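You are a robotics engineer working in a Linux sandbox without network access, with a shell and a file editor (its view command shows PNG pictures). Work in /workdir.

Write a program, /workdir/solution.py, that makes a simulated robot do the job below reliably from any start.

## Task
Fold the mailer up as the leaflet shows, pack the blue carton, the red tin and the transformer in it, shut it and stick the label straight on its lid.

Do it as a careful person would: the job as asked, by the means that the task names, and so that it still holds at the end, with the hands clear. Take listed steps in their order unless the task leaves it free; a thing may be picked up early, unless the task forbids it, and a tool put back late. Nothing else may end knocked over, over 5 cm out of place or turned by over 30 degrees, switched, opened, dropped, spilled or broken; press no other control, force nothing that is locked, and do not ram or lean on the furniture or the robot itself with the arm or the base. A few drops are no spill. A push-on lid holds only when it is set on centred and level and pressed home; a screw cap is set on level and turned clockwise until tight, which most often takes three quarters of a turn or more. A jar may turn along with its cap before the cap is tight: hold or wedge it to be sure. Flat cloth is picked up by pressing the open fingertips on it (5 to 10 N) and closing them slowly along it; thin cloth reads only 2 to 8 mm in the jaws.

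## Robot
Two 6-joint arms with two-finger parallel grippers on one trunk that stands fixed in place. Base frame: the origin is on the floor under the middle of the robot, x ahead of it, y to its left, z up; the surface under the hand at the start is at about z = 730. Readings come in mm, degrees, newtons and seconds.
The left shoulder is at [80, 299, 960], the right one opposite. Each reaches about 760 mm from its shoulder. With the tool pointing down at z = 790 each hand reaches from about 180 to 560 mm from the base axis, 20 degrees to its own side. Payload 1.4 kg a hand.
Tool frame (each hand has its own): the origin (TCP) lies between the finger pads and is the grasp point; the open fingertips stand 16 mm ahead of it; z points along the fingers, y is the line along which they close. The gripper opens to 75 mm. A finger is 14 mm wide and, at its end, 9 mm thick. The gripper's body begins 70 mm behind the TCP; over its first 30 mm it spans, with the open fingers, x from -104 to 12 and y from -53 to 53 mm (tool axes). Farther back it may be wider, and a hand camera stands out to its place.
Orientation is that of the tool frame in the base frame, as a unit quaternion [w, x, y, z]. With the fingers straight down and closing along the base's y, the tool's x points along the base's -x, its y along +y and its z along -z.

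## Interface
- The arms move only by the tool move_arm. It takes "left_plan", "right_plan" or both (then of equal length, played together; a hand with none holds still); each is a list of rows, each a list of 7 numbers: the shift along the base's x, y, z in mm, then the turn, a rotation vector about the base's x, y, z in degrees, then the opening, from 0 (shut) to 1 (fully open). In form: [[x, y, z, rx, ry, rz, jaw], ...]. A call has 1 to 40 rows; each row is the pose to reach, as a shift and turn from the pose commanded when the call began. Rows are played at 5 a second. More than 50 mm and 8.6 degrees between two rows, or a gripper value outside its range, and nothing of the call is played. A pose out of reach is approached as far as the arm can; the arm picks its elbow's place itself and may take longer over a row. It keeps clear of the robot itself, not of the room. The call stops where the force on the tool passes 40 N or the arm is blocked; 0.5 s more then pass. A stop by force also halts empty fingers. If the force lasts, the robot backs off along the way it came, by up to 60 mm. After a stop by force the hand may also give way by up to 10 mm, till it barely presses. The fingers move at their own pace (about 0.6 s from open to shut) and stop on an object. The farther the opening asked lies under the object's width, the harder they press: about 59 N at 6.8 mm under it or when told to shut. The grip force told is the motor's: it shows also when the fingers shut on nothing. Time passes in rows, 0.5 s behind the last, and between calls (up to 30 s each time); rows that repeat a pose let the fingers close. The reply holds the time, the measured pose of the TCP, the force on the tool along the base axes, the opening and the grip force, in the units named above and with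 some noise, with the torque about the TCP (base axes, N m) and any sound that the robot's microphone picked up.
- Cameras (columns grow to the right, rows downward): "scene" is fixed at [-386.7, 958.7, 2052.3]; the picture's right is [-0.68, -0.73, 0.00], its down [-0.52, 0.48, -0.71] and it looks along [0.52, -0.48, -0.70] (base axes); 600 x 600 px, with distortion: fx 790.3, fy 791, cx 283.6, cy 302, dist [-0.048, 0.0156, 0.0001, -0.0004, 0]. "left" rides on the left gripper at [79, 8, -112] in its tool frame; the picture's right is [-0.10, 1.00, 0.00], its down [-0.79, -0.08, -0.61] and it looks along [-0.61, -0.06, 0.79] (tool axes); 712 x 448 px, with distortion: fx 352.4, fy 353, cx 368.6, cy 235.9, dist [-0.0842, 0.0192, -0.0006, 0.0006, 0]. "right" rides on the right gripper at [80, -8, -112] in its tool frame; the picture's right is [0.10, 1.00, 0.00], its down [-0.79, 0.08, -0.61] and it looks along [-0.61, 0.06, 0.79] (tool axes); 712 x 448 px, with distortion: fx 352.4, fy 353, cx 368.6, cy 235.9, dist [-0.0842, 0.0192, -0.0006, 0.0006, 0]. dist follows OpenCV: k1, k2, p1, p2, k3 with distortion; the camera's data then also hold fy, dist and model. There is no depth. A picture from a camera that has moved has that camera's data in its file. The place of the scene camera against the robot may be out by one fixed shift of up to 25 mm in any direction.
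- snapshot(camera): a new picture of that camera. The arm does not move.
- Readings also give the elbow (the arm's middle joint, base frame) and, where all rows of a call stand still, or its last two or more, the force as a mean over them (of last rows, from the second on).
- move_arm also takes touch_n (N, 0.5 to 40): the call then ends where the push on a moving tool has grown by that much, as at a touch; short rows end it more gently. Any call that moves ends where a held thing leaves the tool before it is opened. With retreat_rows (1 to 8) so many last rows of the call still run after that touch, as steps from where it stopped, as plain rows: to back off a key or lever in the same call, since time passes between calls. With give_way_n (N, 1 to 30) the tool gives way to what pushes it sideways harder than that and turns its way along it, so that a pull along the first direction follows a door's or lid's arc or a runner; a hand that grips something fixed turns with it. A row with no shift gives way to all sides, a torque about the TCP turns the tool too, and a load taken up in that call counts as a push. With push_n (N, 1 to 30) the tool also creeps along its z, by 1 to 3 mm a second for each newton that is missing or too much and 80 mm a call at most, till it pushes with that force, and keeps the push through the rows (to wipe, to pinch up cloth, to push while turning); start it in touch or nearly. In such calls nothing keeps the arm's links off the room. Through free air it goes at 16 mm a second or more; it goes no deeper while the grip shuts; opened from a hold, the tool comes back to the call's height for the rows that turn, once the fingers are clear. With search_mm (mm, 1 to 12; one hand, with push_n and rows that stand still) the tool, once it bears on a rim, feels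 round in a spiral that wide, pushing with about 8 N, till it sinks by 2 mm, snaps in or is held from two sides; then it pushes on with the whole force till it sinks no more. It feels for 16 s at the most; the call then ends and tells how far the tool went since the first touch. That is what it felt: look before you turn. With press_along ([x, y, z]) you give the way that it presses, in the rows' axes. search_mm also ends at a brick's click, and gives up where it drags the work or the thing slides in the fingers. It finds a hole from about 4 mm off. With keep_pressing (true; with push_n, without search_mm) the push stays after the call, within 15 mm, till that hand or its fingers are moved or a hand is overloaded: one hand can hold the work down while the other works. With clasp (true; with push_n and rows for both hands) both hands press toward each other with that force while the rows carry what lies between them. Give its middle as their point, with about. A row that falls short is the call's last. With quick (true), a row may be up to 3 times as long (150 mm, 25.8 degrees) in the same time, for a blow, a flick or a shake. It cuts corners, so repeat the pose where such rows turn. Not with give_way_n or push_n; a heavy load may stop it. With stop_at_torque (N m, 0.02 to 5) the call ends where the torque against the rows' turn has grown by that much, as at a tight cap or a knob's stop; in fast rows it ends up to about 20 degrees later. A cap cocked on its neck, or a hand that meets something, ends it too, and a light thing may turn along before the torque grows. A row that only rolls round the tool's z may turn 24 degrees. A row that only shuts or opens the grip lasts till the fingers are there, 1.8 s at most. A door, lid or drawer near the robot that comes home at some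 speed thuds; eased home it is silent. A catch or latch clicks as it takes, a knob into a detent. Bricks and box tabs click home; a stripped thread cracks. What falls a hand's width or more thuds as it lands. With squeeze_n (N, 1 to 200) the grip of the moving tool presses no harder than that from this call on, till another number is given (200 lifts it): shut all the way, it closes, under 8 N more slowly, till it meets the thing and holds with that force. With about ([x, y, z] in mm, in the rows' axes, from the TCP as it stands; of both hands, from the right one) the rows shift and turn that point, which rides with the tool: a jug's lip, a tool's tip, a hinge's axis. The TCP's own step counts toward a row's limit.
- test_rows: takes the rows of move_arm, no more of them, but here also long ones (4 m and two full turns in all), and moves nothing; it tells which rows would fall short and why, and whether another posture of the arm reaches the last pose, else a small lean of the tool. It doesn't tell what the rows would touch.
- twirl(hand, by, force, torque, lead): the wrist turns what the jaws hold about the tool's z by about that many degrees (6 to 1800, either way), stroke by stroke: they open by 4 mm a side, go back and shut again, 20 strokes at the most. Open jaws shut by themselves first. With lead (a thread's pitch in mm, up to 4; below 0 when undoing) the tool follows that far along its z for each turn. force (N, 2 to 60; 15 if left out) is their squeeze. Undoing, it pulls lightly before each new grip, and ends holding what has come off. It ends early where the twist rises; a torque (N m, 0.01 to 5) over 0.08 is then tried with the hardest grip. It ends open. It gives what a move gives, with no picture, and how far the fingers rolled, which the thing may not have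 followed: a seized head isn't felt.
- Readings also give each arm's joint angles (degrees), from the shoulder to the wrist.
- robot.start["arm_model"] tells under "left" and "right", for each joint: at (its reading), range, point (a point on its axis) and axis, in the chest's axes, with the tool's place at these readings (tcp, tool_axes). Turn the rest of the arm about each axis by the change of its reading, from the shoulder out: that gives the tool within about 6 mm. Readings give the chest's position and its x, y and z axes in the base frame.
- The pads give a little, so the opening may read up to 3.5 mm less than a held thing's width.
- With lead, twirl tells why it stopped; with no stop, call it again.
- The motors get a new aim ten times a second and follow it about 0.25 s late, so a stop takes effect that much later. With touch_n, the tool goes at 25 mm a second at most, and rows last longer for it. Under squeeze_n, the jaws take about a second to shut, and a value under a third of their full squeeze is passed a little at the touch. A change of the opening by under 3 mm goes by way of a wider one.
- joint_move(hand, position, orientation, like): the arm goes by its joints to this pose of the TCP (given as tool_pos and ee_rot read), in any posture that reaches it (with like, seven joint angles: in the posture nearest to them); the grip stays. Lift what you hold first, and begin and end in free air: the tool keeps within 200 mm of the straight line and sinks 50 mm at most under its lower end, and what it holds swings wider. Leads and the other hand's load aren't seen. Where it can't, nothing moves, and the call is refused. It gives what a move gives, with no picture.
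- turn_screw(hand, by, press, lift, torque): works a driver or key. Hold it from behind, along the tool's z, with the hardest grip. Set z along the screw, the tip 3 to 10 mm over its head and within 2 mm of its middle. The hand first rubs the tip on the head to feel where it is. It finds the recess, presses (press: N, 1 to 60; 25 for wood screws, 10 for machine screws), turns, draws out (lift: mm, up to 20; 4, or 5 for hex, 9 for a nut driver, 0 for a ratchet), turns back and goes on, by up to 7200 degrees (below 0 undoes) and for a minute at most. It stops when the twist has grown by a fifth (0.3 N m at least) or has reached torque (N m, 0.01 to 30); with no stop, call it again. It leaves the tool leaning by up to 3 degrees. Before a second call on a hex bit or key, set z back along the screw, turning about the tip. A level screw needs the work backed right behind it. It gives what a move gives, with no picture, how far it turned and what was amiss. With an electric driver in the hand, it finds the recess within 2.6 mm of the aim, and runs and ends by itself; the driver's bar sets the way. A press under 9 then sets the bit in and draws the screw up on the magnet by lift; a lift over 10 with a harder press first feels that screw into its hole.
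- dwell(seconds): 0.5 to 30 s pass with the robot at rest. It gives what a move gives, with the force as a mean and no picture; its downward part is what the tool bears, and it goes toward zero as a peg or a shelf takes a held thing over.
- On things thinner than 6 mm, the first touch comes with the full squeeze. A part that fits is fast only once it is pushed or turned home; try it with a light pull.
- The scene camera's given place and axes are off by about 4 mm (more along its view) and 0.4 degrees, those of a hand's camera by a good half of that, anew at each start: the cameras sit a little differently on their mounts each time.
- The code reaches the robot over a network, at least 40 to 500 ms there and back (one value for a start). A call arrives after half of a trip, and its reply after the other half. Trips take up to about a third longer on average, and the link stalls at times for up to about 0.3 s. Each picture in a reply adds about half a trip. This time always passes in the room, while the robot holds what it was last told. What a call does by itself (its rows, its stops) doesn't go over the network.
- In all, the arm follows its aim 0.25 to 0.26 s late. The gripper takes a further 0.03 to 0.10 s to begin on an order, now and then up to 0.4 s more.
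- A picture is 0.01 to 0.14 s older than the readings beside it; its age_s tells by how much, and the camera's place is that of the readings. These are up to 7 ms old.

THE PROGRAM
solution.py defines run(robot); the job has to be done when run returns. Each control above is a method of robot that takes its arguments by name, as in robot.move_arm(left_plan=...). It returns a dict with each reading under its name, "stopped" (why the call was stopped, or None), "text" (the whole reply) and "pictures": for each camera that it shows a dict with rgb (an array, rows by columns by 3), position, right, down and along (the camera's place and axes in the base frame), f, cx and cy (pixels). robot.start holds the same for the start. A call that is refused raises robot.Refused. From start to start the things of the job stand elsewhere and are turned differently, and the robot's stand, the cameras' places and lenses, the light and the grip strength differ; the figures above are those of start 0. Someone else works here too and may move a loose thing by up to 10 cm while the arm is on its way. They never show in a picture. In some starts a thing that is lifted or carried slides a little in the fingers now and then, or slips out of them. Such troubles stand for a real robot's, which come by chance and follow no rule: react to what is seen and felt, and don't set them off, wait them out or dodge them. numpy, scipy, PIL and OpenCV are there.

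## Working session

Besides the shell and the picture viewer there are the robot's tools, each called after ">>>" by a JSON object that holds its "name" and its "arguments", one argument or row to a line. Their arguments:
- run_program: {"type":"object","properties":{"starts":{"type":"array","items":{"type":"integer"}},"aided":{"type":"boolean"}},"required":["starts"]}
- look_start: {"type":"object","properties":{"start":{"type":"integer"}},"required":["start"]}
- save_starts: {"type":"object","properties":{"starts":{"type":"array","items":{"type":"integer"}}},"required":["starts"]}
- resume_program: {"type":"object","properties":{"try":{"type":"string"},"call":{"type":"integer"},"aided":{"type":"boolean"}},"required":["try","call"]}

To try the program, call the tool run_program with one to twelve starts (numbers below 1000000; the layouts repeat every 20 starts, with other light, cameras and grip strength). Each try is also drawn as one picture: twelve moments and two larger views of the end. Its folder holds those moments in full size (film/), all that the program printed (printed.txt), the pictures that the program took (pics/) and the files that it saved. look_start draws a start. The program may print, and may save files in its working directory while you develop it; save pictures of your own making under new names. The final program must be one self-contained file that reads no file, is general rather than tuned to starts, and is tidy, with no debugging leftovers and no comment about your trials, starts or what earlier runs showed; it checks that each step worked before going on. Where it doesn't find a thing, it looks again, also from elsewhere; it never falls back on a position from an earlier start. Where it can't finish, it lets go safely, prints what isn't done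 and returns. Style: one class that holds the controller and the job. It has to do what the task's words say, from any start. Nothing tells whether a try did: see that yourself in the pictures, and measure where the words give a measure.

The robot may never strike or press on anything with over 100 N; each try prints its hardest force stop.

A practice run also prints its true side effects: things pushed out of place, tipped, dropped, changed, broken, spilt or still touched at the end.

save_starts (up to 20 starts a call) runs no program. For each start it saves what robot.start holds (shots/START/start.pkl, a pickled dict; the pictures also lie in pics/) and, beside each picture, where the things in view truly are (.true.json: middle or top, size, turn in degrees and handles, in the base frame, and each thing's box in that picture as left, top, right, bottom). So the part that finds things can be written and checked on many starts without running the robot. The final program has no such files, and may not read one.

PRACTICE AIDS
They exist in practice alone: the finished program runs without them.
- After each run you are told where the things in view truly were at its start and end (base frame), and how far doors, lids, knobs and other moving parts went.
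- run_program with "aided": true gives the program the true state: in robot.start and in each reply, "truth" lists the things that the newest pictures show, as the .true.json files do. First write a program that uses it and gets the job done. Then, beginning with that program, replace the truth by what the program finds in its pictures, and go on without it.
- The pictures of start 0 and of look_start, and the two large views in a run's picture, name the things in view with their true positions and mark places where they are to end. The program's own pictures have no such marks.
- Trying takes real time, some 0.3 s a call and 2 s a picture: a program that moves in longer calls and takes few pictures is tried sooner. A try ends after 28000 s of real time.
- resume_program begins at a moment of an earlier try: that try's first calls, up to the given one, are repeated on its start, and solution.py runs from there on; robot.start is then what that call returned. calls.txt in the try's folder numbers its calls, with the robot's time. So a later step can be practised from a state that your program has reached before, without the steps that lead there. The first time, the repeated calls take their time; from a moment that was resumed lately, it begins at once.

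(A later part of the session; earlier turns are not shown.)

```bash
cd /workdir; sed -n 1,380p dev/devkit.py
```

```text
import pickle, os, sys, time
np.set_printoptions(precision=1, suppress=True, linewidth=170)
SHORT = {'mailer front wall':'F','mailer back wall':'B','mailer lid':'lid','mailer tuck flap':'flap','mailer left lid wing':'wL','mailer right lid wing':'wR',
 'mailer left front ear':'eFL','mailer right front ear':'eFR','mailer left back ear':'eBL','mailer right back ear':'eBR',
 'mailer left outer wall':'oL','mailer left wall top':'tL','mailer left inner wall':'iL','mailer right outer wall':'oR','mailer right wall top':'tR','mailer right inner wall':'iR'}
class Count:
    def __init__(s, r): s.r = r; s.n = 0; s.start = r.start; s.Refused = r.Refused
    def __getattr__(s, k):
        f = getattr(s.r, k)
        def g(**kw):
            s.n += 1
            r = f(**kw)
            if k != 'snapshot':
                extra = [l for l in r['text'].split('\n') if l and not l.startswith(('clock', 'left_', 'right_', 'chest', 'left joints', 'right joints', 'stops so far'))]
                if extra: print('   ! #%d' % s.n, ' | '.join(extra).replace('hand out of reach, approached as far as the arm can','SHORT').replace('; the commanded pose is now the measured one','')[:200])
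            return r
        return g
class Dev(Packer):
    def __init__(self, robot, path=None):
        if path: self.robot = Count(robot); self.state = robot.start; self.views = []; self.goal = dict.fromkeys(HANDS); self.load(path); self.robot.n = self.ncalls
        else: super().__init__(Count(robot))
    KEEP = ('error', 'command', 'jaw', 'box', 'model', 'chest')
    def save(self, name):
        self.state = self.robot.dwell(seconds=0.5); self.ncalls = self.robot.n
        pickle.dump(self.dump(), open(name + '.pkl', 'wb'))
        print('saved', name, 'call', self.ncalls, 'clock', self.state['clock'])
    def dump(self):
        return {**{k: v for k, v in self.__dict__.items() if k not in ('robot', 'state', 'views')}, 'goal': {h: g and tuple(g) for h, g in self.goal.items()}}
    def load(self, path):
        self.__dict__.update(pickle.load(open(path, 'rb'))); self.goal = {h: g and Waypoint(*g) for h, g in self.goal.items()}
        for h in HANDS:
            if np.linalg.norm(self.command[h][0] - self.read_pose(h)[0]) > (60 if self.state[h + '_wrist_force'][2] > 12 else 8): self.command[h] = self.read_pose(h); self.goal[h] = None; print('RESYNC', h)
    def play(self, rows, **o):
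        ok = super().play(rows, **o)
        extra = [l for l in self.state['text'].split('\n') if not l.startswith(('clock', 'left_', 'right_', 'chest', 'left joints', 'right joints'))]
        if 0: print('   !', self.state['clock'], ' | '.join(extra).replace('hand out of reach, approached as far as the arm can','SHORT')[:200])
        if not ok and getattr(self,'strict',True) and 'touch_n' not in o: self.show('ABORT', hands=HANDS); raise RuntimeError('stop')
        return ok
    def truth(self, snap=None):
        r = self.robot.snapshot(camera=snap) if snap else self.state
        return {t['name']: t for t in r.get('truth', [])}
    def show(self, tag='', snap=None, hands=()):
        T = self.truth(snap); s = '%s #%d' % (tag, self.robot.n)
        if 'mailer' in T:
            m = (*np.array(T['mailer']['centre']).astype(int).tolist(), T['mailer']['yaw'] + 90, T['mailer']['tilt'])
            if m != getattr(self, 'lastm', None): s += ' M(%d,%d,%d) y%g t%g' % m
            self.lastm = m
        s += ' ' + ' '.join('%s=%.3g' % (v, T[k]['now']) for k, v in SHORT.items() if k in T and abs(T[k]['now'] - self.__dict__.setdefault('lasta', {}).get(k, 0)) >= 0.7)
        self.lasta.update({k: T[k]['now'] for k in SHORT if k in T and abs(T[k]['now'] - self.lasta.get(k, 0)) >= 0.7})
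        for h in hands:
            a = self.aim(h); loc = lambda p: (p - self.placed([0, 0, 0])) @ self.turn(z=self.box[2])
            s += ' %s err%s F%s' % (h[0], err(self,h), np.array(self.state[h + '_wrist_force']))
        print(s)
        self.ncalls = self.robot.n
        if not snap: pickle.dump(self.dump(), open('s%d.pkl' % self.ncalls, 'wb'))

def finish():
    sys.stdout.flush()
    if isinstance(sys.stdout, Tee): sys.stdout = sys.__stdout__
class Tee:
    def __init__(s): s.f = open('log.txt', 'w')
    def write(s, t): s.f.write(t); s.f.flush()
    def flush(s): pass
def run(robot):
    import traceback
    old = sys.stdout; sys.stdout = Tee()
    t0 = time.time()
    try: main(robot)
    except Exception: print('\n'.join(l for l in traceback.format_exc().split('\n') if '~~' not in l and '^^' not in l)[-700:])
    print('real %.0f s' % (time.time() - t0)); sys.stdout = old

c=lambda a:np.cos(np.radians(a)); s=lambda a:np.sin(np.radians(a))
def W(d,p,R,jaw=0.,local=(0,0,16),f=(0,0,0)):
    R=d.turn(z=d.box[2])@R
    return d.placed(p)-R@np.array(local,float),R,jaw,d.turn(z=d.box[2])@np.array(f,float)
Z=np.array([0,0,1.])
def ori(lean,toward,yaw): return Packer.turn(-lean*s(toward),lean*c(toward),0)@Packer.turn(z=yaw)@DOWN
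def LOC(d,h,L=(0,0,16)):
    p,R=d.pose(h); return (p+R@np.array(L,float)-d.placed([0,0,0]))@d.turn(z=d.box[2])
def mv(d,h,path,**k): return d.move(**{h:path},**k)
def hold(d,h,xy,R,depth=3):
    mv(d,h,[W(d,[*xy,70],R)]); d.settle(h,W(d,[*xy,12],R)); mv(d,h,[W(d,[*xy,-depth],R)],step=3,hold=1)
def board(d,h,xy,R,J,L):
    d.settle(h,W(d,[*xy,6],R,J,L)); mv(d,h,[W(d,[*xy,-2.5],R,J,L)],step=2,hold=1)
    return LOC(d,h,L)[2]

from scipy.spatial.transform import Slerp
def mixR(keys,a):
    xs=sorted(keys); return Slerp(xs,Rotation.from_matrix([keys[x] for x in xs]))(np.clip(a,xs[0],xs[-1])).as_matrix()

sys.path.insert(0,'/workdir/dev')
from plan import frames,on,PAN
def ear_lift(d,h,x,top=45):
    fwd=10 if x>0 else -14
    g=SIDE[h]; R=d.turn(x=-2*g)@d.turn(y=-fwd)@DOWN; L=(7*np.sign(fwd),-7.5*g,16)
    P=lambda y,z: W(d,[x,g*y,z],R,0,L)
    mv(d,h,[P(150,70)]); z0=board(d,h,(x,g*150),R,0,L)
    mv(d,h,[P(150,z0-.5),P(137,z0-.5)],step=3,hold=1); d.show('z0=%.1f push %s'%(z0,LOC(d,h,L)))
    mv(d,h,[P(90+56*c(a)-9,z0+56*s(a)-min(4,a/8)) for a in np.arange(3,top+1,3)]); d.show('ear up')
    mv(d,h,[P(158,56*s(top)-4),P(160,70)]); d.show('released')
    return z0
def pinch(d,ear,A,rho,jaw,u=36,v=36,n=0):
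    g=1 if ear[2]=='L' else -1; sx=-1 if ear[1]=='F' else 1
    R,t=frames(A)[ear]; G=R@np.array([sx*(59+u),g*(90+v),1.3+n])+t
    z=-R@np.array([sx*s(rho),g*c(rho),0]); y=-R[:,2]*g
    return W(d,G,np.array([np.cross(y,z),y,z]).T,jaw,(0,0,8))
def hold(d,h,xy,R,force=26,z=2.6,over=80):
    L=min(((x,y,16) for x in(-6,7) for y in(-7.5,7.5)),key=lambda p:(R@p)[2])
    P=lambda z:W(d,[*xy,z],R,0,L)
    mv(d,h,[P(over),P(z+20)]); mv(d,h,[P(z+5)],step=8,hold=1); f0=d.state[h+'_wrist_force'][2]
    depth=3
    for _ in range(4):
        mv(d,h,[P(z-depth)],step=3,hold=1); f=d.state[h+'_wrist_force'][2]
        if f>force-4: break
        depth+=min(4,(force-f)/4.5)
    print('hold depth %.1f f %.1f f0 %.1f'%(depth,f,f0))
def lag(d,h):
    return d.aim(h)[0]-d.pose(h)[0]
def track(d,h,fn,angles,chunk=3,cap=18,tag='',gain=1.,**k):
    off=np.zeros(3)
    for i in range(0,len(angles),chunk):
        part=angles[i:i+chunk]
        mv(d,h,[(p+off,R,J) for p,R,J,_ in map(fn,part)],**k); d.show('%s %d'%(tag,part[-1]),hands=[h])
        off=gain*lag(d,h); off*=min(1,cap/np.linalg.norm(off))
def nudge(d,h,v):
    p,R=d.aim(h); mv(d,h,[(p+d.turn(z=d.box[2])@np.array(v,float),R,d.jaw[h])])
def ear_pinch(d,h,e,rho,angles):
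    w=e[1]; g=SIDE[h]; sx=-1 if w=='F' else 1
    ear_lift(d,h,80*sx,54)
    A={e:50}; J=36/75; r0=rho(0)
    R=d.turn(z=-d.box[2])@pinch(d,e,A,r0,J)[1]; L=(0,18*g,16)
    x=sx*(95-8*s(r0))
    P=lambda y,z: W(d,[x,g*y,z],R,J,L)
    mv(d,h,[P(156,50)]); d.settle(h,P(154,11),tries=1)
    mv(d,h,[P(139,11),P(132,14),pinch(d,e,A,r0,J,n=15),pinch(d,e,A,r0,.2,n=5)],step=6); d.show('lifted')
    mv(d,h,[pinch(d,e,A,r0,0)],hold=4,squeeze_n=18); d.show('pinched w%.1f g%.0f'%(d.state[h+'_width'],d.state[h+'_grasp_force']),hands=[h])
    track(d,h,lambda a:pinch(d,e,{w:a,e:50},rho(a),0),angles,tag=w)
    d.state=d.robot.dwell(seconds=2); d.show('dwelt w%.1f g%.0f'%(d.state[h+'_width'],d.state[h+'_grasp_force']),hands=HANDS)
    a=angles[-1]*.5
    mv(d,h,[pinch(d,e,{w:a+8,e:50},rho(a),0),pinch(d,e,{w:a,e:45},rho(a),.3),pinch(d,e,{w:a,e:45},rho(a),.4,u=36+40*s(rho(a)),v=76)],step=10); d.show('away',hands=HANDS)
def hold(d,h,xy,R,force=28,z=2.6,over=80,side=(0,0)):
    L=min(((x,y,16) for x in(-6,7) for y in(-7.5,7.5)),key=lambda p:(R@p)[2])
    P=lambda z:W(d,[*xy,z],R,0,L)
    mv(d,h,[P(over),P(z+20),P(z+12),P(z+6)],hold=1)
    mv(d,h,[P(z-4)],step=3,hold=1); press(d,h,force,side)
def press(d,h,force=28,side=(0,0)):
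    for _ in range(5):
        miss=np.array([-side[0],-side[1],force])-d.state[h+'_wrist_force']
        if abs(miss[2])<3.5 and np.abs(miss[:2]).max()<2.5: break
        p,R=d.aim(h); mv(d,h,[(p-np.clip(miss/[.8,.8,4],-8,8)*[1,1,1].__mul__(1),R,0)],step=3,hold=1)
        print('  press lag',lag(d,h),d.state[h+'_wrist_force'])
def logk(d,h):
    q=d.joints(h); qc=d.solve(h,*d.command[h],q)[0]; p,r,pts,ax=d.chain(h,q)
    f=np.array(d.state[h+'_wrist_force']); m=np.array(d.state[h+'_moment'])
    tau=np.cross(ax,(p-pts)/1000)@f+ax@m
    open('k.txt','a').write(' '.join('%.5f'%v for v in np.r_[h=='left',qc-q,tau])+'\n')
_play=Dev.play
def play2(self,rows,**o):
    ok=_play(self,rows,**o)
    if ok:
        for h in rows[0]: logk(self,h)
    return ok
Dev.play=play2

def hold(d,h,xy,R,force=26,z=2.6,over=80,side=(0,0)):
    L=min(((x,y,16) for x in(-6,7) for y in(-7.5,7.5)),key=lambda p:(R@p)[2])
    P=lambda z,f=(0,0,0):W(d,[*xy,z],R,0,L,f)
    mv(d,h,[P(over),P(z+20),P(z+12),P(z+5),P(z+2),P(z-1),P(z-2,(0,0,-6)),P(z-2-force*.15,(*side,-force))],hold=1)
    print('  hold',LOC(d,h,L),d.state[h+'_wrist_force'])
def err(d,h):
    g=d.goal[h]; p,R=d.pose(h)
    return (g.pos+16*g.rot[:,2]-p-16*R[:,2])@d.turn(z=d.box[2]) if g else np.zeros(3)
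LONG={v:k for k,v in SHORT.items()}
def ang(d,k): return d.lasta.get(LONG[k],0)
from plan import earpt,rollpose,ROLL
def sync(d,cam='left'):
    T=d.truth(cam); m=T['mailer']; d.box=np.array([*m['centre'][:2],m['yaw']+90.]); d.goal=dict.fromkeys(HANDS)
    d.lasta.update({k:T[k]['now'] for k in SHORT if k in T})
def AA(d): return {v:d.lasta.get(k,0) for k,v in SHORT.items()}
def fold_ear(d,h,e,top=160):
    A={'F':ang(d,'F'),'B':ang(d,'B')}; g=SIDE[h]; back=e[1]=='B'
    K={('right',0):{0:ori(52,270,90),160:ori(52,270,90)},('right',1):{10:ori(56,266,85),70:ori(52,252,85)},
       ('left',0):{0:ori(28,90,75),160:ori(28,90,75)},('left',1):{40:ori(28,90,75),130:ori(32,130,70)}}[h,back]
    def P(psi,k=1,r=42,up=0):
        Rf=frames({**A,e:psi})[e][0]
        return W(d,earpt(e,A,psi,r=r)+[0,0,up],mixR(K,psi),0,(0,0,12),k*np.interp(psi,[0,30,160],[0,1.2,3.3])*Rf[:,2])
    mv(d,h,[P(-12,0,90,70),P(-12,0,80),P(-12,0,44)]); d.show('at',hands=[h])
    for part in ((0,15,30,45,60,75,90),range(100,top+1,12)):
        mv(d,h,[P(a) for a in part],hold=1); d.show('%s %d'%(e,part[-1]),hands=[h])
    mv(d,h,[P(140,.5),P(120,.2),P(100,0),P(80,0),P(60,0),P(40,0,50,10)]); d.show('rel',hands=[h])
def roll(d,h):
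    g=SIDE[h]
    def P(o,phi,k=1,gap=0,jaw=None):
        fwd=np.interp(o+phi,[0,120],[16,22 if g>0 else 18]); p,R,J,L,A=rollpose(g,o,phi,fwd=fwd,gap=gap)
        tot=o+phi; n=frames(A)['iL' if g>0 else 'iR'][0][:,2]
        f=np.array([0,-g*np.interp(tot,[0,40,90,140],[5,4,2,0]),0])+n*np.interp(tot,[60,120,150,175],[0,2,2,0])
        return W(d,p-[0,0,np.interp(tot,[0,30,70,110],[2,5,6,0])],R,J if jaw is None else jaw,L,f*k)
    R=d.turn(y=-16)@d.turn(x=-2*g)@DOWN; L=(7,-7.5*g,16)
    S=lambda y,z,f=0:W(d,[0,g*y,z],R,0,L,(0,-g*f,0))
    mv(d,h,[S(200,110),S(222,60)]); z0=board(d,h,(0,222*g),R,0,L)
    mv(d,h,[S(222,z0-1),S(215,z0-1,5),S(215,z0-1,5)]+[S(93+122.6*c(a),z0+122.6*s(a)-a/8,5) for a in (2,5,10,16)],step=10); d.show('first',hands=[h])
    mv(d,h,[S(214,15,3),S(220,4),S(223,2),S(223,z0-2.5)],hold=1); d.show('down')
    mv(d,h,[S(221,z0-1),S(215,z0-1,5)]+[S(93+122.6*c(a),z0+122.6*s(a)-1.5,5) for a in (2,5,10)],step=10)
    for part in (ROLL[2:5],ROLL[5:7],ROLL[7:9],ROLL[9:11],ROLL[11:13],ROLL[13:15]):
        mv(d,h,[P(*q) for q in part],step=12); d.show('%s'%(part[-1],),hands=[h])
        if part[-1][1] in (90,): d.look('scene'); d.look('left' if g<0 else 'right')
    mv(d,h,[P(90,180),P(90,180,jaw=0)],hold=4); d.show('squeezed w%.1f'%d.state[h+'_width'],hands=[h])
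    p,R,J,f=P(90,180,jaw=.45); mv(d,h,[(p,R,J),(p,R,J),(p-90*R[:,2],R,J)]); d.show('off')
def hold(d,h,xy,R,force=22,z=2.6,over=80):
    L=min(((x,y,16) for x in(-6,7) for y in(-7.5,7.5)),key=lambda p:(R@p)[2])
    P=lambda z,f=0:W(d,[*xy,z],R,0,L,(0,0,-f))
    mv(d,h,[P(over),P(z+20),P(z+12),P(z+5),P(z+2),P(z-1),P(z-2,force*.7)],hold=1); depth=2
    for _ in range(4):
        f=d.state[h+'_wrist_force'][2]; print('  hold',LOC(d,h,L),d.state[h+'_wrist_force'])
        if f>force-4: break
        depth+=(force-f)/5; mv(d,h,[P(z-depth,force*.7)],step=2,hold=1)
from plan import earpose
def fold_ear(d,h,e,top=160):
    A={'F':ang(d,'F'),'B':ang(d,'B')}; g=SIDE[h]
    def P(psi,k=1,r=46,up=0,jaw=None):
        Rf=frames({**A,e:psi})[e][0]; p,R,J,L=earpose(e,A,psi,r)
        return W(d,p+[0,0,up],R,J if jaw is None else jaw,L,k*np.interp(psi,[0,20,160],[0,1.5,2.5])*Rf[:,2])
    mv(d,h,[P(-8,0,90,70),P(-8,0,80),P(-10,0)]); d.show('at',hands=[h])
    for part in ((0,10,20),(32,45),(60,75,90),range(100,top+1,12)):
        mv(d,h,[P(a) for a in part],hold=1); d.show('%s %d'%(e,part[-1]),hands=[h])
        if ang(d,e)<part[-1]-35: d.look('left'); d.look('right'); d.look('scene'); raise RuntimeError('jam')
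    mv(d,h,[P(140,.5),P(120,.2),P(100,0),P(80,0,jaw=0),P(60,0,jaw=0),P(40,0,50,10,jaw=0)]); d.show('rel',hands=[h])
from plan import rot
def fold_ear(d,h,e,top=150):
    A={'F':ang(d,'F'),'B':ang(d,'B')}; g=SIDE[h]
    def P(psi,k=1,r=46,up=0,jaw=None):
        Rf=frames({**A,e:psi})[e][0]; p,R,J,L=earpose(e,A,psi,r)
        return W(d,p+[0,0,up],R,J if jaw is None else jaw,L,k*np.interp(psi,[0,20,160],[0,1.5,2.5])*Rf[:,2])
    p,R,J,f=P(-8,0); sx=1 if e[1]=='B' else -1; mv(d,h,via(d,h,R,J)+[(p+[sx*25,70*g,100],R,J),(p+[sx*28,40*g,45],R,J),(p+[sx*12,8*g,8],R,J),(p,R,J)]); d.show('at',hands=[h])
    for part in ((0,10,20,32,45),(60,75,90),(102,114,126,138,top)):
        mv(d,h,[P(a) for a in part],hold=1); d.show('%s %d'%(e,part[-1]),hands=[h])
        if ang(d,e)<part[-1]-35: d.look('left'); d.look('right'); d.look('scene'); raise RuntimeError('jam')
    u=-10*(g>0); mv(d,h,[P(140,.5,up=u*.2,jaw=0),P(125,.3,up=u*.7,jaw=0),P(110,.1,up=u,jaw=0),P(95,0,up=u,jaw=0),P(78,0,up=u,jaw=0),P(78,0,up=u,jaw=0)]); p,R=d.aim(h); mv(d,h,[(p+[-8,25*g,10],R,0),(p+[-10,45*g,60],R,0)]); d.show('rel',hands=[h])
def roll(d,h):
    g=SIDE[h]; k='L' if g>0 else 'R'
    def P(a,s=1,gap=0,jaw=None):
        p,R,J,L,A=rollpose(g,a,gap=gap); n=frames(A)['i'+k][0][:,2]
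        f=np.array([0,-g*np.interp(a,[0,10,25,55,90],[5,4,3.5,2,0]),0])+n*np.interp(a,[25,60,100,120,240,265],[0,1,2,3,3,0])
        return W(d,p-[0,0,np.interp(a,[0,25,55],[2.5,3,0])],R,J if jaw is None else jaw,L,f*s)
    R=d.turn(y=-16)@d.turn(x=-2*g)@DOWN; L=(7,-7.5*g,16)
    S=lambda y,z,f=0:W(d,[-6,g*y,z],R,0,L,(0,-g*f,0))
    mv(d,h,[S(200,110),S(222,60)]); z0=board(d,h,(-6,222*g),R,0,L)
    mv(d,h,[S(222,z0-1),S(215,z0-1,5),S(215,z0-1,5)]+[S(93+122.6*c(a),z0+122.6*s(a)-a/8,5) for a in (2,5,10,16)],step=10); d.show('first',hands=[h])
    mv(d,h,[S(214,15,3),S(220,4),S(223,2),S(223,z0-2.5)],hold=1); d.show('down')
    mv(d,h,[S(221,z0-1),S(215,z0-1,5)]+[S(93+122.6*c(a),z0+122.6*s(a)-1.5,5) for a in (2,5)],step=10)
    for part in ((9,14,20),(26,32,40),(48,56,70),(80,90),(105,120,135),(150,165,180),(195,210,225),(240,252,262)):
        mv(d,h,[P(q) for q in part],step=12); d.show('%s'%(part[-1],),hands=[h])
        if ang(d,'o'+k)<min(part[-1],90)-35: raise RuntimeError('lost')
        if part[-1] in (180,262): d.look('scene'); d.look(h)
    mv(d,h,[P(270,jaw=.15),P(270,jaw=0)],hold=4); d.show('squeezed w%.1f'%d.state[h+'_width'],hands=[h])
    p,R,J,f=P(270,jaw=.3); mv(d,h,[(p,R,J),(p,R,J),(p-90*R[:,2],R,J)]); d.show('off')
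def chain_tip(o,t,i): return 93+58.5*c(o)+7*c(o+t)+57.1*c(o+t+i), 58.5*s(o)+7*s(o+t)+57.1*s(o+t+i)
def crease_side(d,h):
    g=SIDE[h]
    R=d.turn(y=-16)@d.turn(x=-2*g)@DOWN; L=(7,-7.5*g,16)
    S=lambda y,z,f=0:W(d,[-6,g*y,z],R,0,L,(0,-g*f,0))
    mv(d,h,via(d,h,S(0,0)[1])+[S(222,110),S(222,60)]); z0=board(d,h,(-6,222*g),R,0,L)
    def T(o,t,i,f=5,sink=1.5):
        y,z=chain_tip(o,t,i); return S(y,z0+z-sink,f)
    mv(d,h,[S(222,z0-1),S(215,z0-1,5),S(215,z0-1,5),T(1,1,1),T(3,3,2),T(5,5,4),T(8,7,6)],step=10); d.show('first',hands=[h])
    mv(d,h,[S(214,15,3),S(220,4),S(223,2),S(223,z0-2.5)],hold=1); d.show('down')
    mv(d,h,[S(221,z0-1),S(215,z0-1,5),T(1,1,1),T(3,3,2),T(5,5,4),T(7,10,7),T(8,20,10,4,2.5),T(8,33,12,4,3),T(8,48,14,3,3)],step=10,hold=4); d.show('second',hands=[h])
    mv(d,h,[T(5,38,8,1,3),T(0,27,2,0,3),S(222,26)],step=10); d.show('back',hands=[h])
def roll(d,h):
    g=SIDE[h]; k='L' if g>0 else 'R'
    def P(o,phi,s=1,gap=0,jaw=None,out=0):
        p,R,J,L,A=rollpose(g,o,phi,gap=gap); n=frames(A)['i'+k][0][:,2]
        return W(d,p+[0,g*out,0],R,J if jaw is None else jaw,L,n*np.interp(o+phi,[30,60,130,240,265],[0,2,2.5,3,0]))
    mv(d,h,[P(-7,40,out=40),P(-7,40,out=10)]); d.show('under',hands=[h])
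    for part in (((-5,40),(5,40),(18,40)),((32,40),(46,40),(60,40)),((75,40),(88,42),(90,55)),((90,72),(90,90)),((90,105),(90,120),(90,135)),((90,150),(90,162),(90,172))):
        mv(d,h,[P(*q) for q in part],step=12); d.show('%s'%(part[-1],),hands=[h])
        if ang(d,'o'+k)<min(part[-1][0],90)-35: raise RuntimeError('lost')
        if part[-1][1] in (90,172): d.look('scene'); d.look(h)
    mv(d,h,[P(90,180,jaw=.15),P(90,180,jaw=0)],hold=4); d.show('squeezed w%.1f'%d.state[h+'_width'],hands=[h])
    p,R,J,f=P(90,180,jaw=.3); mv(d,h,[(p,R,J),(p,R,J),(p-90*R[:,2],R,J)]); d.show('off')
def hold_floor(d,h):
    g=SIDE[h]; hold(d,h,(-41,47*g),rot(-2,21*g,-86*g),over=130); d.show('held',hands=[h])
def unhold(d,h):
    g=SIDE[h]; p,R=d.pose(h); mv(d,h,[(p,R,0),(p+[4,0,20],R,0),(p+[4,25*g,90],R,0),(p+[4,110*g,130],R,0)])
def roll(d,h):
    g=SIDE[h]; k='L' if g>0 else 'R'; other=HANDS[g>0]
    def P(o,phi,s=1,gap=2,jaw=None,out=0):
        p,R,J,L,A=rollpose(g,o,phi,gap=gap); n=frames(A)['i'+k][0][:,2]
        f=n*np.interp(o+phi,[30,60,130,240,265],[0,2,2.5,3,0]); f[1]*=np.interp(o+phi,[100,130],[1,0])
        return W(d,p+[0,g*out,0],R,J if jaw is None else jaw,L,f)
    p,R,J,f=P(-4,40,out=26); mv(d,h,[(p-25*R[:,2],R,J),(p,R,J),P(-4,40,out=10)]); d.show('under',hands=[h])
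    for part in (((0,40),(8,40),(18,40),(32,40),(46,40),(60,40)),((75,40),(84,44),(85,55)),((85,72),(85,90)),((85,105),(85,115)),((85,125),(85,135)),((86,150),(88,162),(89,172))):
        mv(d,h,[P(*q) for q in part],step=12); d.show('%s'%(part[-1],),hands=[h])
        if ang(d,'o'+k)<min(part[-1][0],90)-35: raise RuntimeError('lost')
        if part[-1][1]==135: unhold(d,other)
    mv(d,h,[P(90,180,jaw=.15,gap=0),P(90,180,jaw=0,gap=0)],hold=4); d.show('squeezed w%.1f'%d.state[h+'_width'],hands=[h])
    p,R,J,f=P(90,180,jaw=.3,gap=0); mv(d,h,[(p,R,J),(p,R,J),(p-90*R[:,2],R,J)]); d.show('off')
def via(d,h,R,J=0):
    """R: world orientation"""
    p=d.placed([0,SIDE[h]*245,185]); R0=d.aim(h)[1]
    if np.linalg.norm(d.turn_between(R0,R))<50: return []
    return [(p,R0,J),(p,R,J)]
def hold_floor(d,h):
    g=SIDE[h]; R=rot(-2,21*g,-86*g); v=via(d,h,d.turn(z=d.box[2])@R)
    if v: mv(d,h,v)
    hold(d,h,(-41,47*g),R,over=130); d.show('held',hands=[h])
def front_wall(d,top=144):
    h='right'; y=25
    def G(b,f,jaw=0,depth=14,out=0):
        over=max(0,f-122); A={'root':'B','B':b,'F':f}; jaw=max(jaw,(3+over*.45)/75 if over else 0)
        p=on('F',A,(-117.5+depth-out*.7,y-out*.7,0)); n=frames(A)['F'][0][:,2]
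        return W(d,p+[over*.2,0,0],d.turn(y=b+f-over-90)@ori(52,270,90),jaw,(0,max(1.3,37.5*jaw),16),np.array([4,0,-6])*min(1,over/8))
    mv(d,h,[G(52,3,1),G(52,3,.6),G(52,3,.25)]); mv(d,h,[G(52,3,0)],hold=3); d.show('pinched w%.1f'%d.state[h+'_width'],hands=[h])
    p,R=d.pose('left'); mv(d,'left',[(p,R,0),(p-30*R[:,2],R,0),(p-100*R[:,2]+[0,40,40],R,0)]); d.show('off',hands=[h])
    for part in (((45,12),(35,28),(25,45),(15,63),(6,80),(0,90)),((0,100),(0,112),(0,122)),((0,127),(0,132),(0,138),(0,top))):
        mv(d,h,[G(b,f) for b,f in part]); d.show('%s'%(part[-1],),hands=[h])
        if part[-1][1]==122: follow(d,h)
    d.state=d.robot.dwell(seconds=8); d.show('held',hands=[h])
    mv(d,h,[G(0,f) for f in (138,130,123)]+[G(0,f,.08) for f in (112,100,90)]+[G(0,84,.2),G(0,82,.2),G(0,82,.2,out=50),G(0,85,.2,out=110)]); d.show('released',hands=[h])
    mv(d,h,[d.park_pose(h)]); d.show('F',snap='scene')
def back_wall(d,top=145):
    h='left'
    def E(B,a,jaw,out=0,ss=42):
        over=max(0,a-122); jaw=max(jaw,(3+over*.45)/75 if over else 0); n=frames({'B':B})['B'][0][:,2]
        p=on('eBL',{'B':B},(59+ss,108+out,1.3-1.3*(over>0)))
        return W(d,p-[over*.2,0,0],d.turn(y=90-a+over)@ori(32,90,90),jaw,(0,-37.5*jaw*(over>0),16),np.array([-4,0,-6])*min(1,over/8))
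    q=E(40,80,1,60); mv(d,h,via(d,h,q[1],1)+[(q[0]+[0,0,60],*q[1:]),E(45,72,.8,40),E(45,72,.8,0)],hold=1); d.show('straddle',hands=[h])
    mv(d,h,[E(45,72,.5),E(45,72,.3),E(50,72,.2),E(56,72,.14),E(62,72,.1),E(68,72,.06),E(72,72,0)],hold=3); d.show('pinched w%.1f'%d.state[h+'_width'],hands=[h])
    for part in ((80,90,100,111,122),(127,132,138,top)):
        mv(d,h,[E(a,a,0) for a in part]); d.show('%s'%(part[-1],),hands=[h])
        if part[-1]==122: follow(d,h)
    d.state=d.robot.dwell(seconds=8); d.show('held',hands=[h])
    mv(d,h,[E(a,a,0) for a in (138,130,123,118,110,100,90,80)]+[E(78,78,.2),E(78,78,.4),E(78,78,.4,70)]); d.show('released',hands=[h])
def upright(R):
    a=np.cross(R[:,2],[0,0,-1]); return Packer.about(Packer.unit(a),np.arccos(-R[2,2]))@R
def via(d,h,R,J=0):
    p=d.placed([0,SIDE[h]*245,165]); R0=d.aim(h)[1]
    if np.linalg.norm(d.turn_between(upright(R0),upright(R)))<50: return []
    return [(p,upright(R0),J),(p,upright(R),J)]
def follow(d,h):
    e=err(d,h); d.box=d.box-[e[0],e[1],0]; d.goal[h]=None; print('  box',d.box)
def zfix(d,h,n=2):
    g=d.goal[h]; off=0
    for _ in range(n):
        e=(g.pos+16*g.rot[:,2]-d.tip(h))[2]
        if abs(e)<.7: break
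        off+=1.1*e; mv(d,h,[(g.pos+[0,0,off],g.rot,g.jaw,g.push)],hold=1); d.show('zfix %.1f'%off,hands=[h])
def front_wall(d,top=149):
    h='right'; y=25
    def G(b,f,jaw=0,depth=14,out=0):
        over=max(0,f-122); A={'root':'B','B':b,'F':f}; jaw=max(jaw,(3+over*.45)/75 if over else 0)
        p=on('F',A,(-117.5+depth-out*.7,y-out*.7,0)); n=frames(A)['F'][0][:,2]
        return W(d,p+[over*.1,0,0],d.turn(y=b+f-over-90)@ori(52,270,90),jaw,(0,max(1.3,37.5*jaw),16),np.array([4,0,-6])*min(1,over/8))
    mv(d,h,[G(52,3,1),G(52,3,.6),G(52,3,.25)]); mv(d,h,[G(52,3,0)],hold=3); d.show('pinched w%.1f'%d.state[h+'_width'],hands=[h])
    p,R=d.pose('left'); mv(d,'left',[(p,R,0),(p-30*R[:,2],R,0),(p-100*R[:,2]+[0,40,40],R,0)]); d.show('off',hands=[h])
    for part in (((45,12),(35,28),(25,45),(15,63),(6,80),(0,90),(0,100),(0,112),(0,122)),((0,127),(0,132),(0,138),(0,144),(0,top))):
        mv(d,h,[G(b,f) for b,f in part],hold=1); d.show('%s'%(part[-1],),hands=[h])
        if part[-1][1]==122: follow(d,h)
    zfix(d,h)
    d.state=d.robot.dwell(seconds=8); d.show('held',hands=[h])
    mv(d,h,[G(0,f) for f in (144,138,130,123)]+[G(0,f,.08) for f in (112,100,90)]+[G(0,86,.2),G(0,85,.2),G(0,85,.2,out=50),G(0,85,.2,out=110)]); d.show('released',hands=[h])
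    mv(d,h,[d.park_pose(h)]); d.show('F',snap='scene')
def back_wall(d,top=151):
    h='left'
    def E(B,a,jaw,out=0,ss=42):
        over=max(0,a-122); jaw=max(jaw,(3+over*.45)/75 if over else 0); n=frames({'B':B})['B'][0][:,2]
        p=on('eBL',{'B':B},(59+ss,108+out,1.3-1.3*(over>0)))
        return W(d,p-[over*.1,0,0],d.turn(y=90-a+over)@ori(32,90,90),jaw,(0,-37.5*jaw*(over>0),16),np.array([-4,0,-8])*min(1,over/8))
    q=E(40,80,1,60); mv(d,h,via(d,h,q[1],1)+[(q[0]+[0,0,60],*q[1:]),E(45,72,.8,40),E(45,72,.8,0)],hold=1); d.show('straddle',hands=[h])
    mv(d,h,[E(45,72,.5),E(45,72,.3),E(50,72,.2),E(56,72,.14),E(62,72,.1),E(68,72,.06),E(72,72,0)],hold=3); d.show('pinched w%.1f'%d.state[h+'_width'],hands=[h])
    for part in ((80,90,100,111,122),(127,132,138,144,top)):
        mv(d,h,[E(a,a,0) for a in part],hold=1); d.show('%s'%(part[-1],),hands=[h])
        if part[-1]==122: follow(d,h)
    zfix(d,h)
    d.state=d.robot.dwell(seconds=8); d.show('held',hands=[h])
    mv(d,h,[E(a,a,0) for a in (144,138,130,123,118,110,100,90,85)]+[E(85,85,.2),E(85,85,.4),E(85,85,.4,70)]); d.show('released',hands=[h])
def walls(d):
    h='right'; y=25
```

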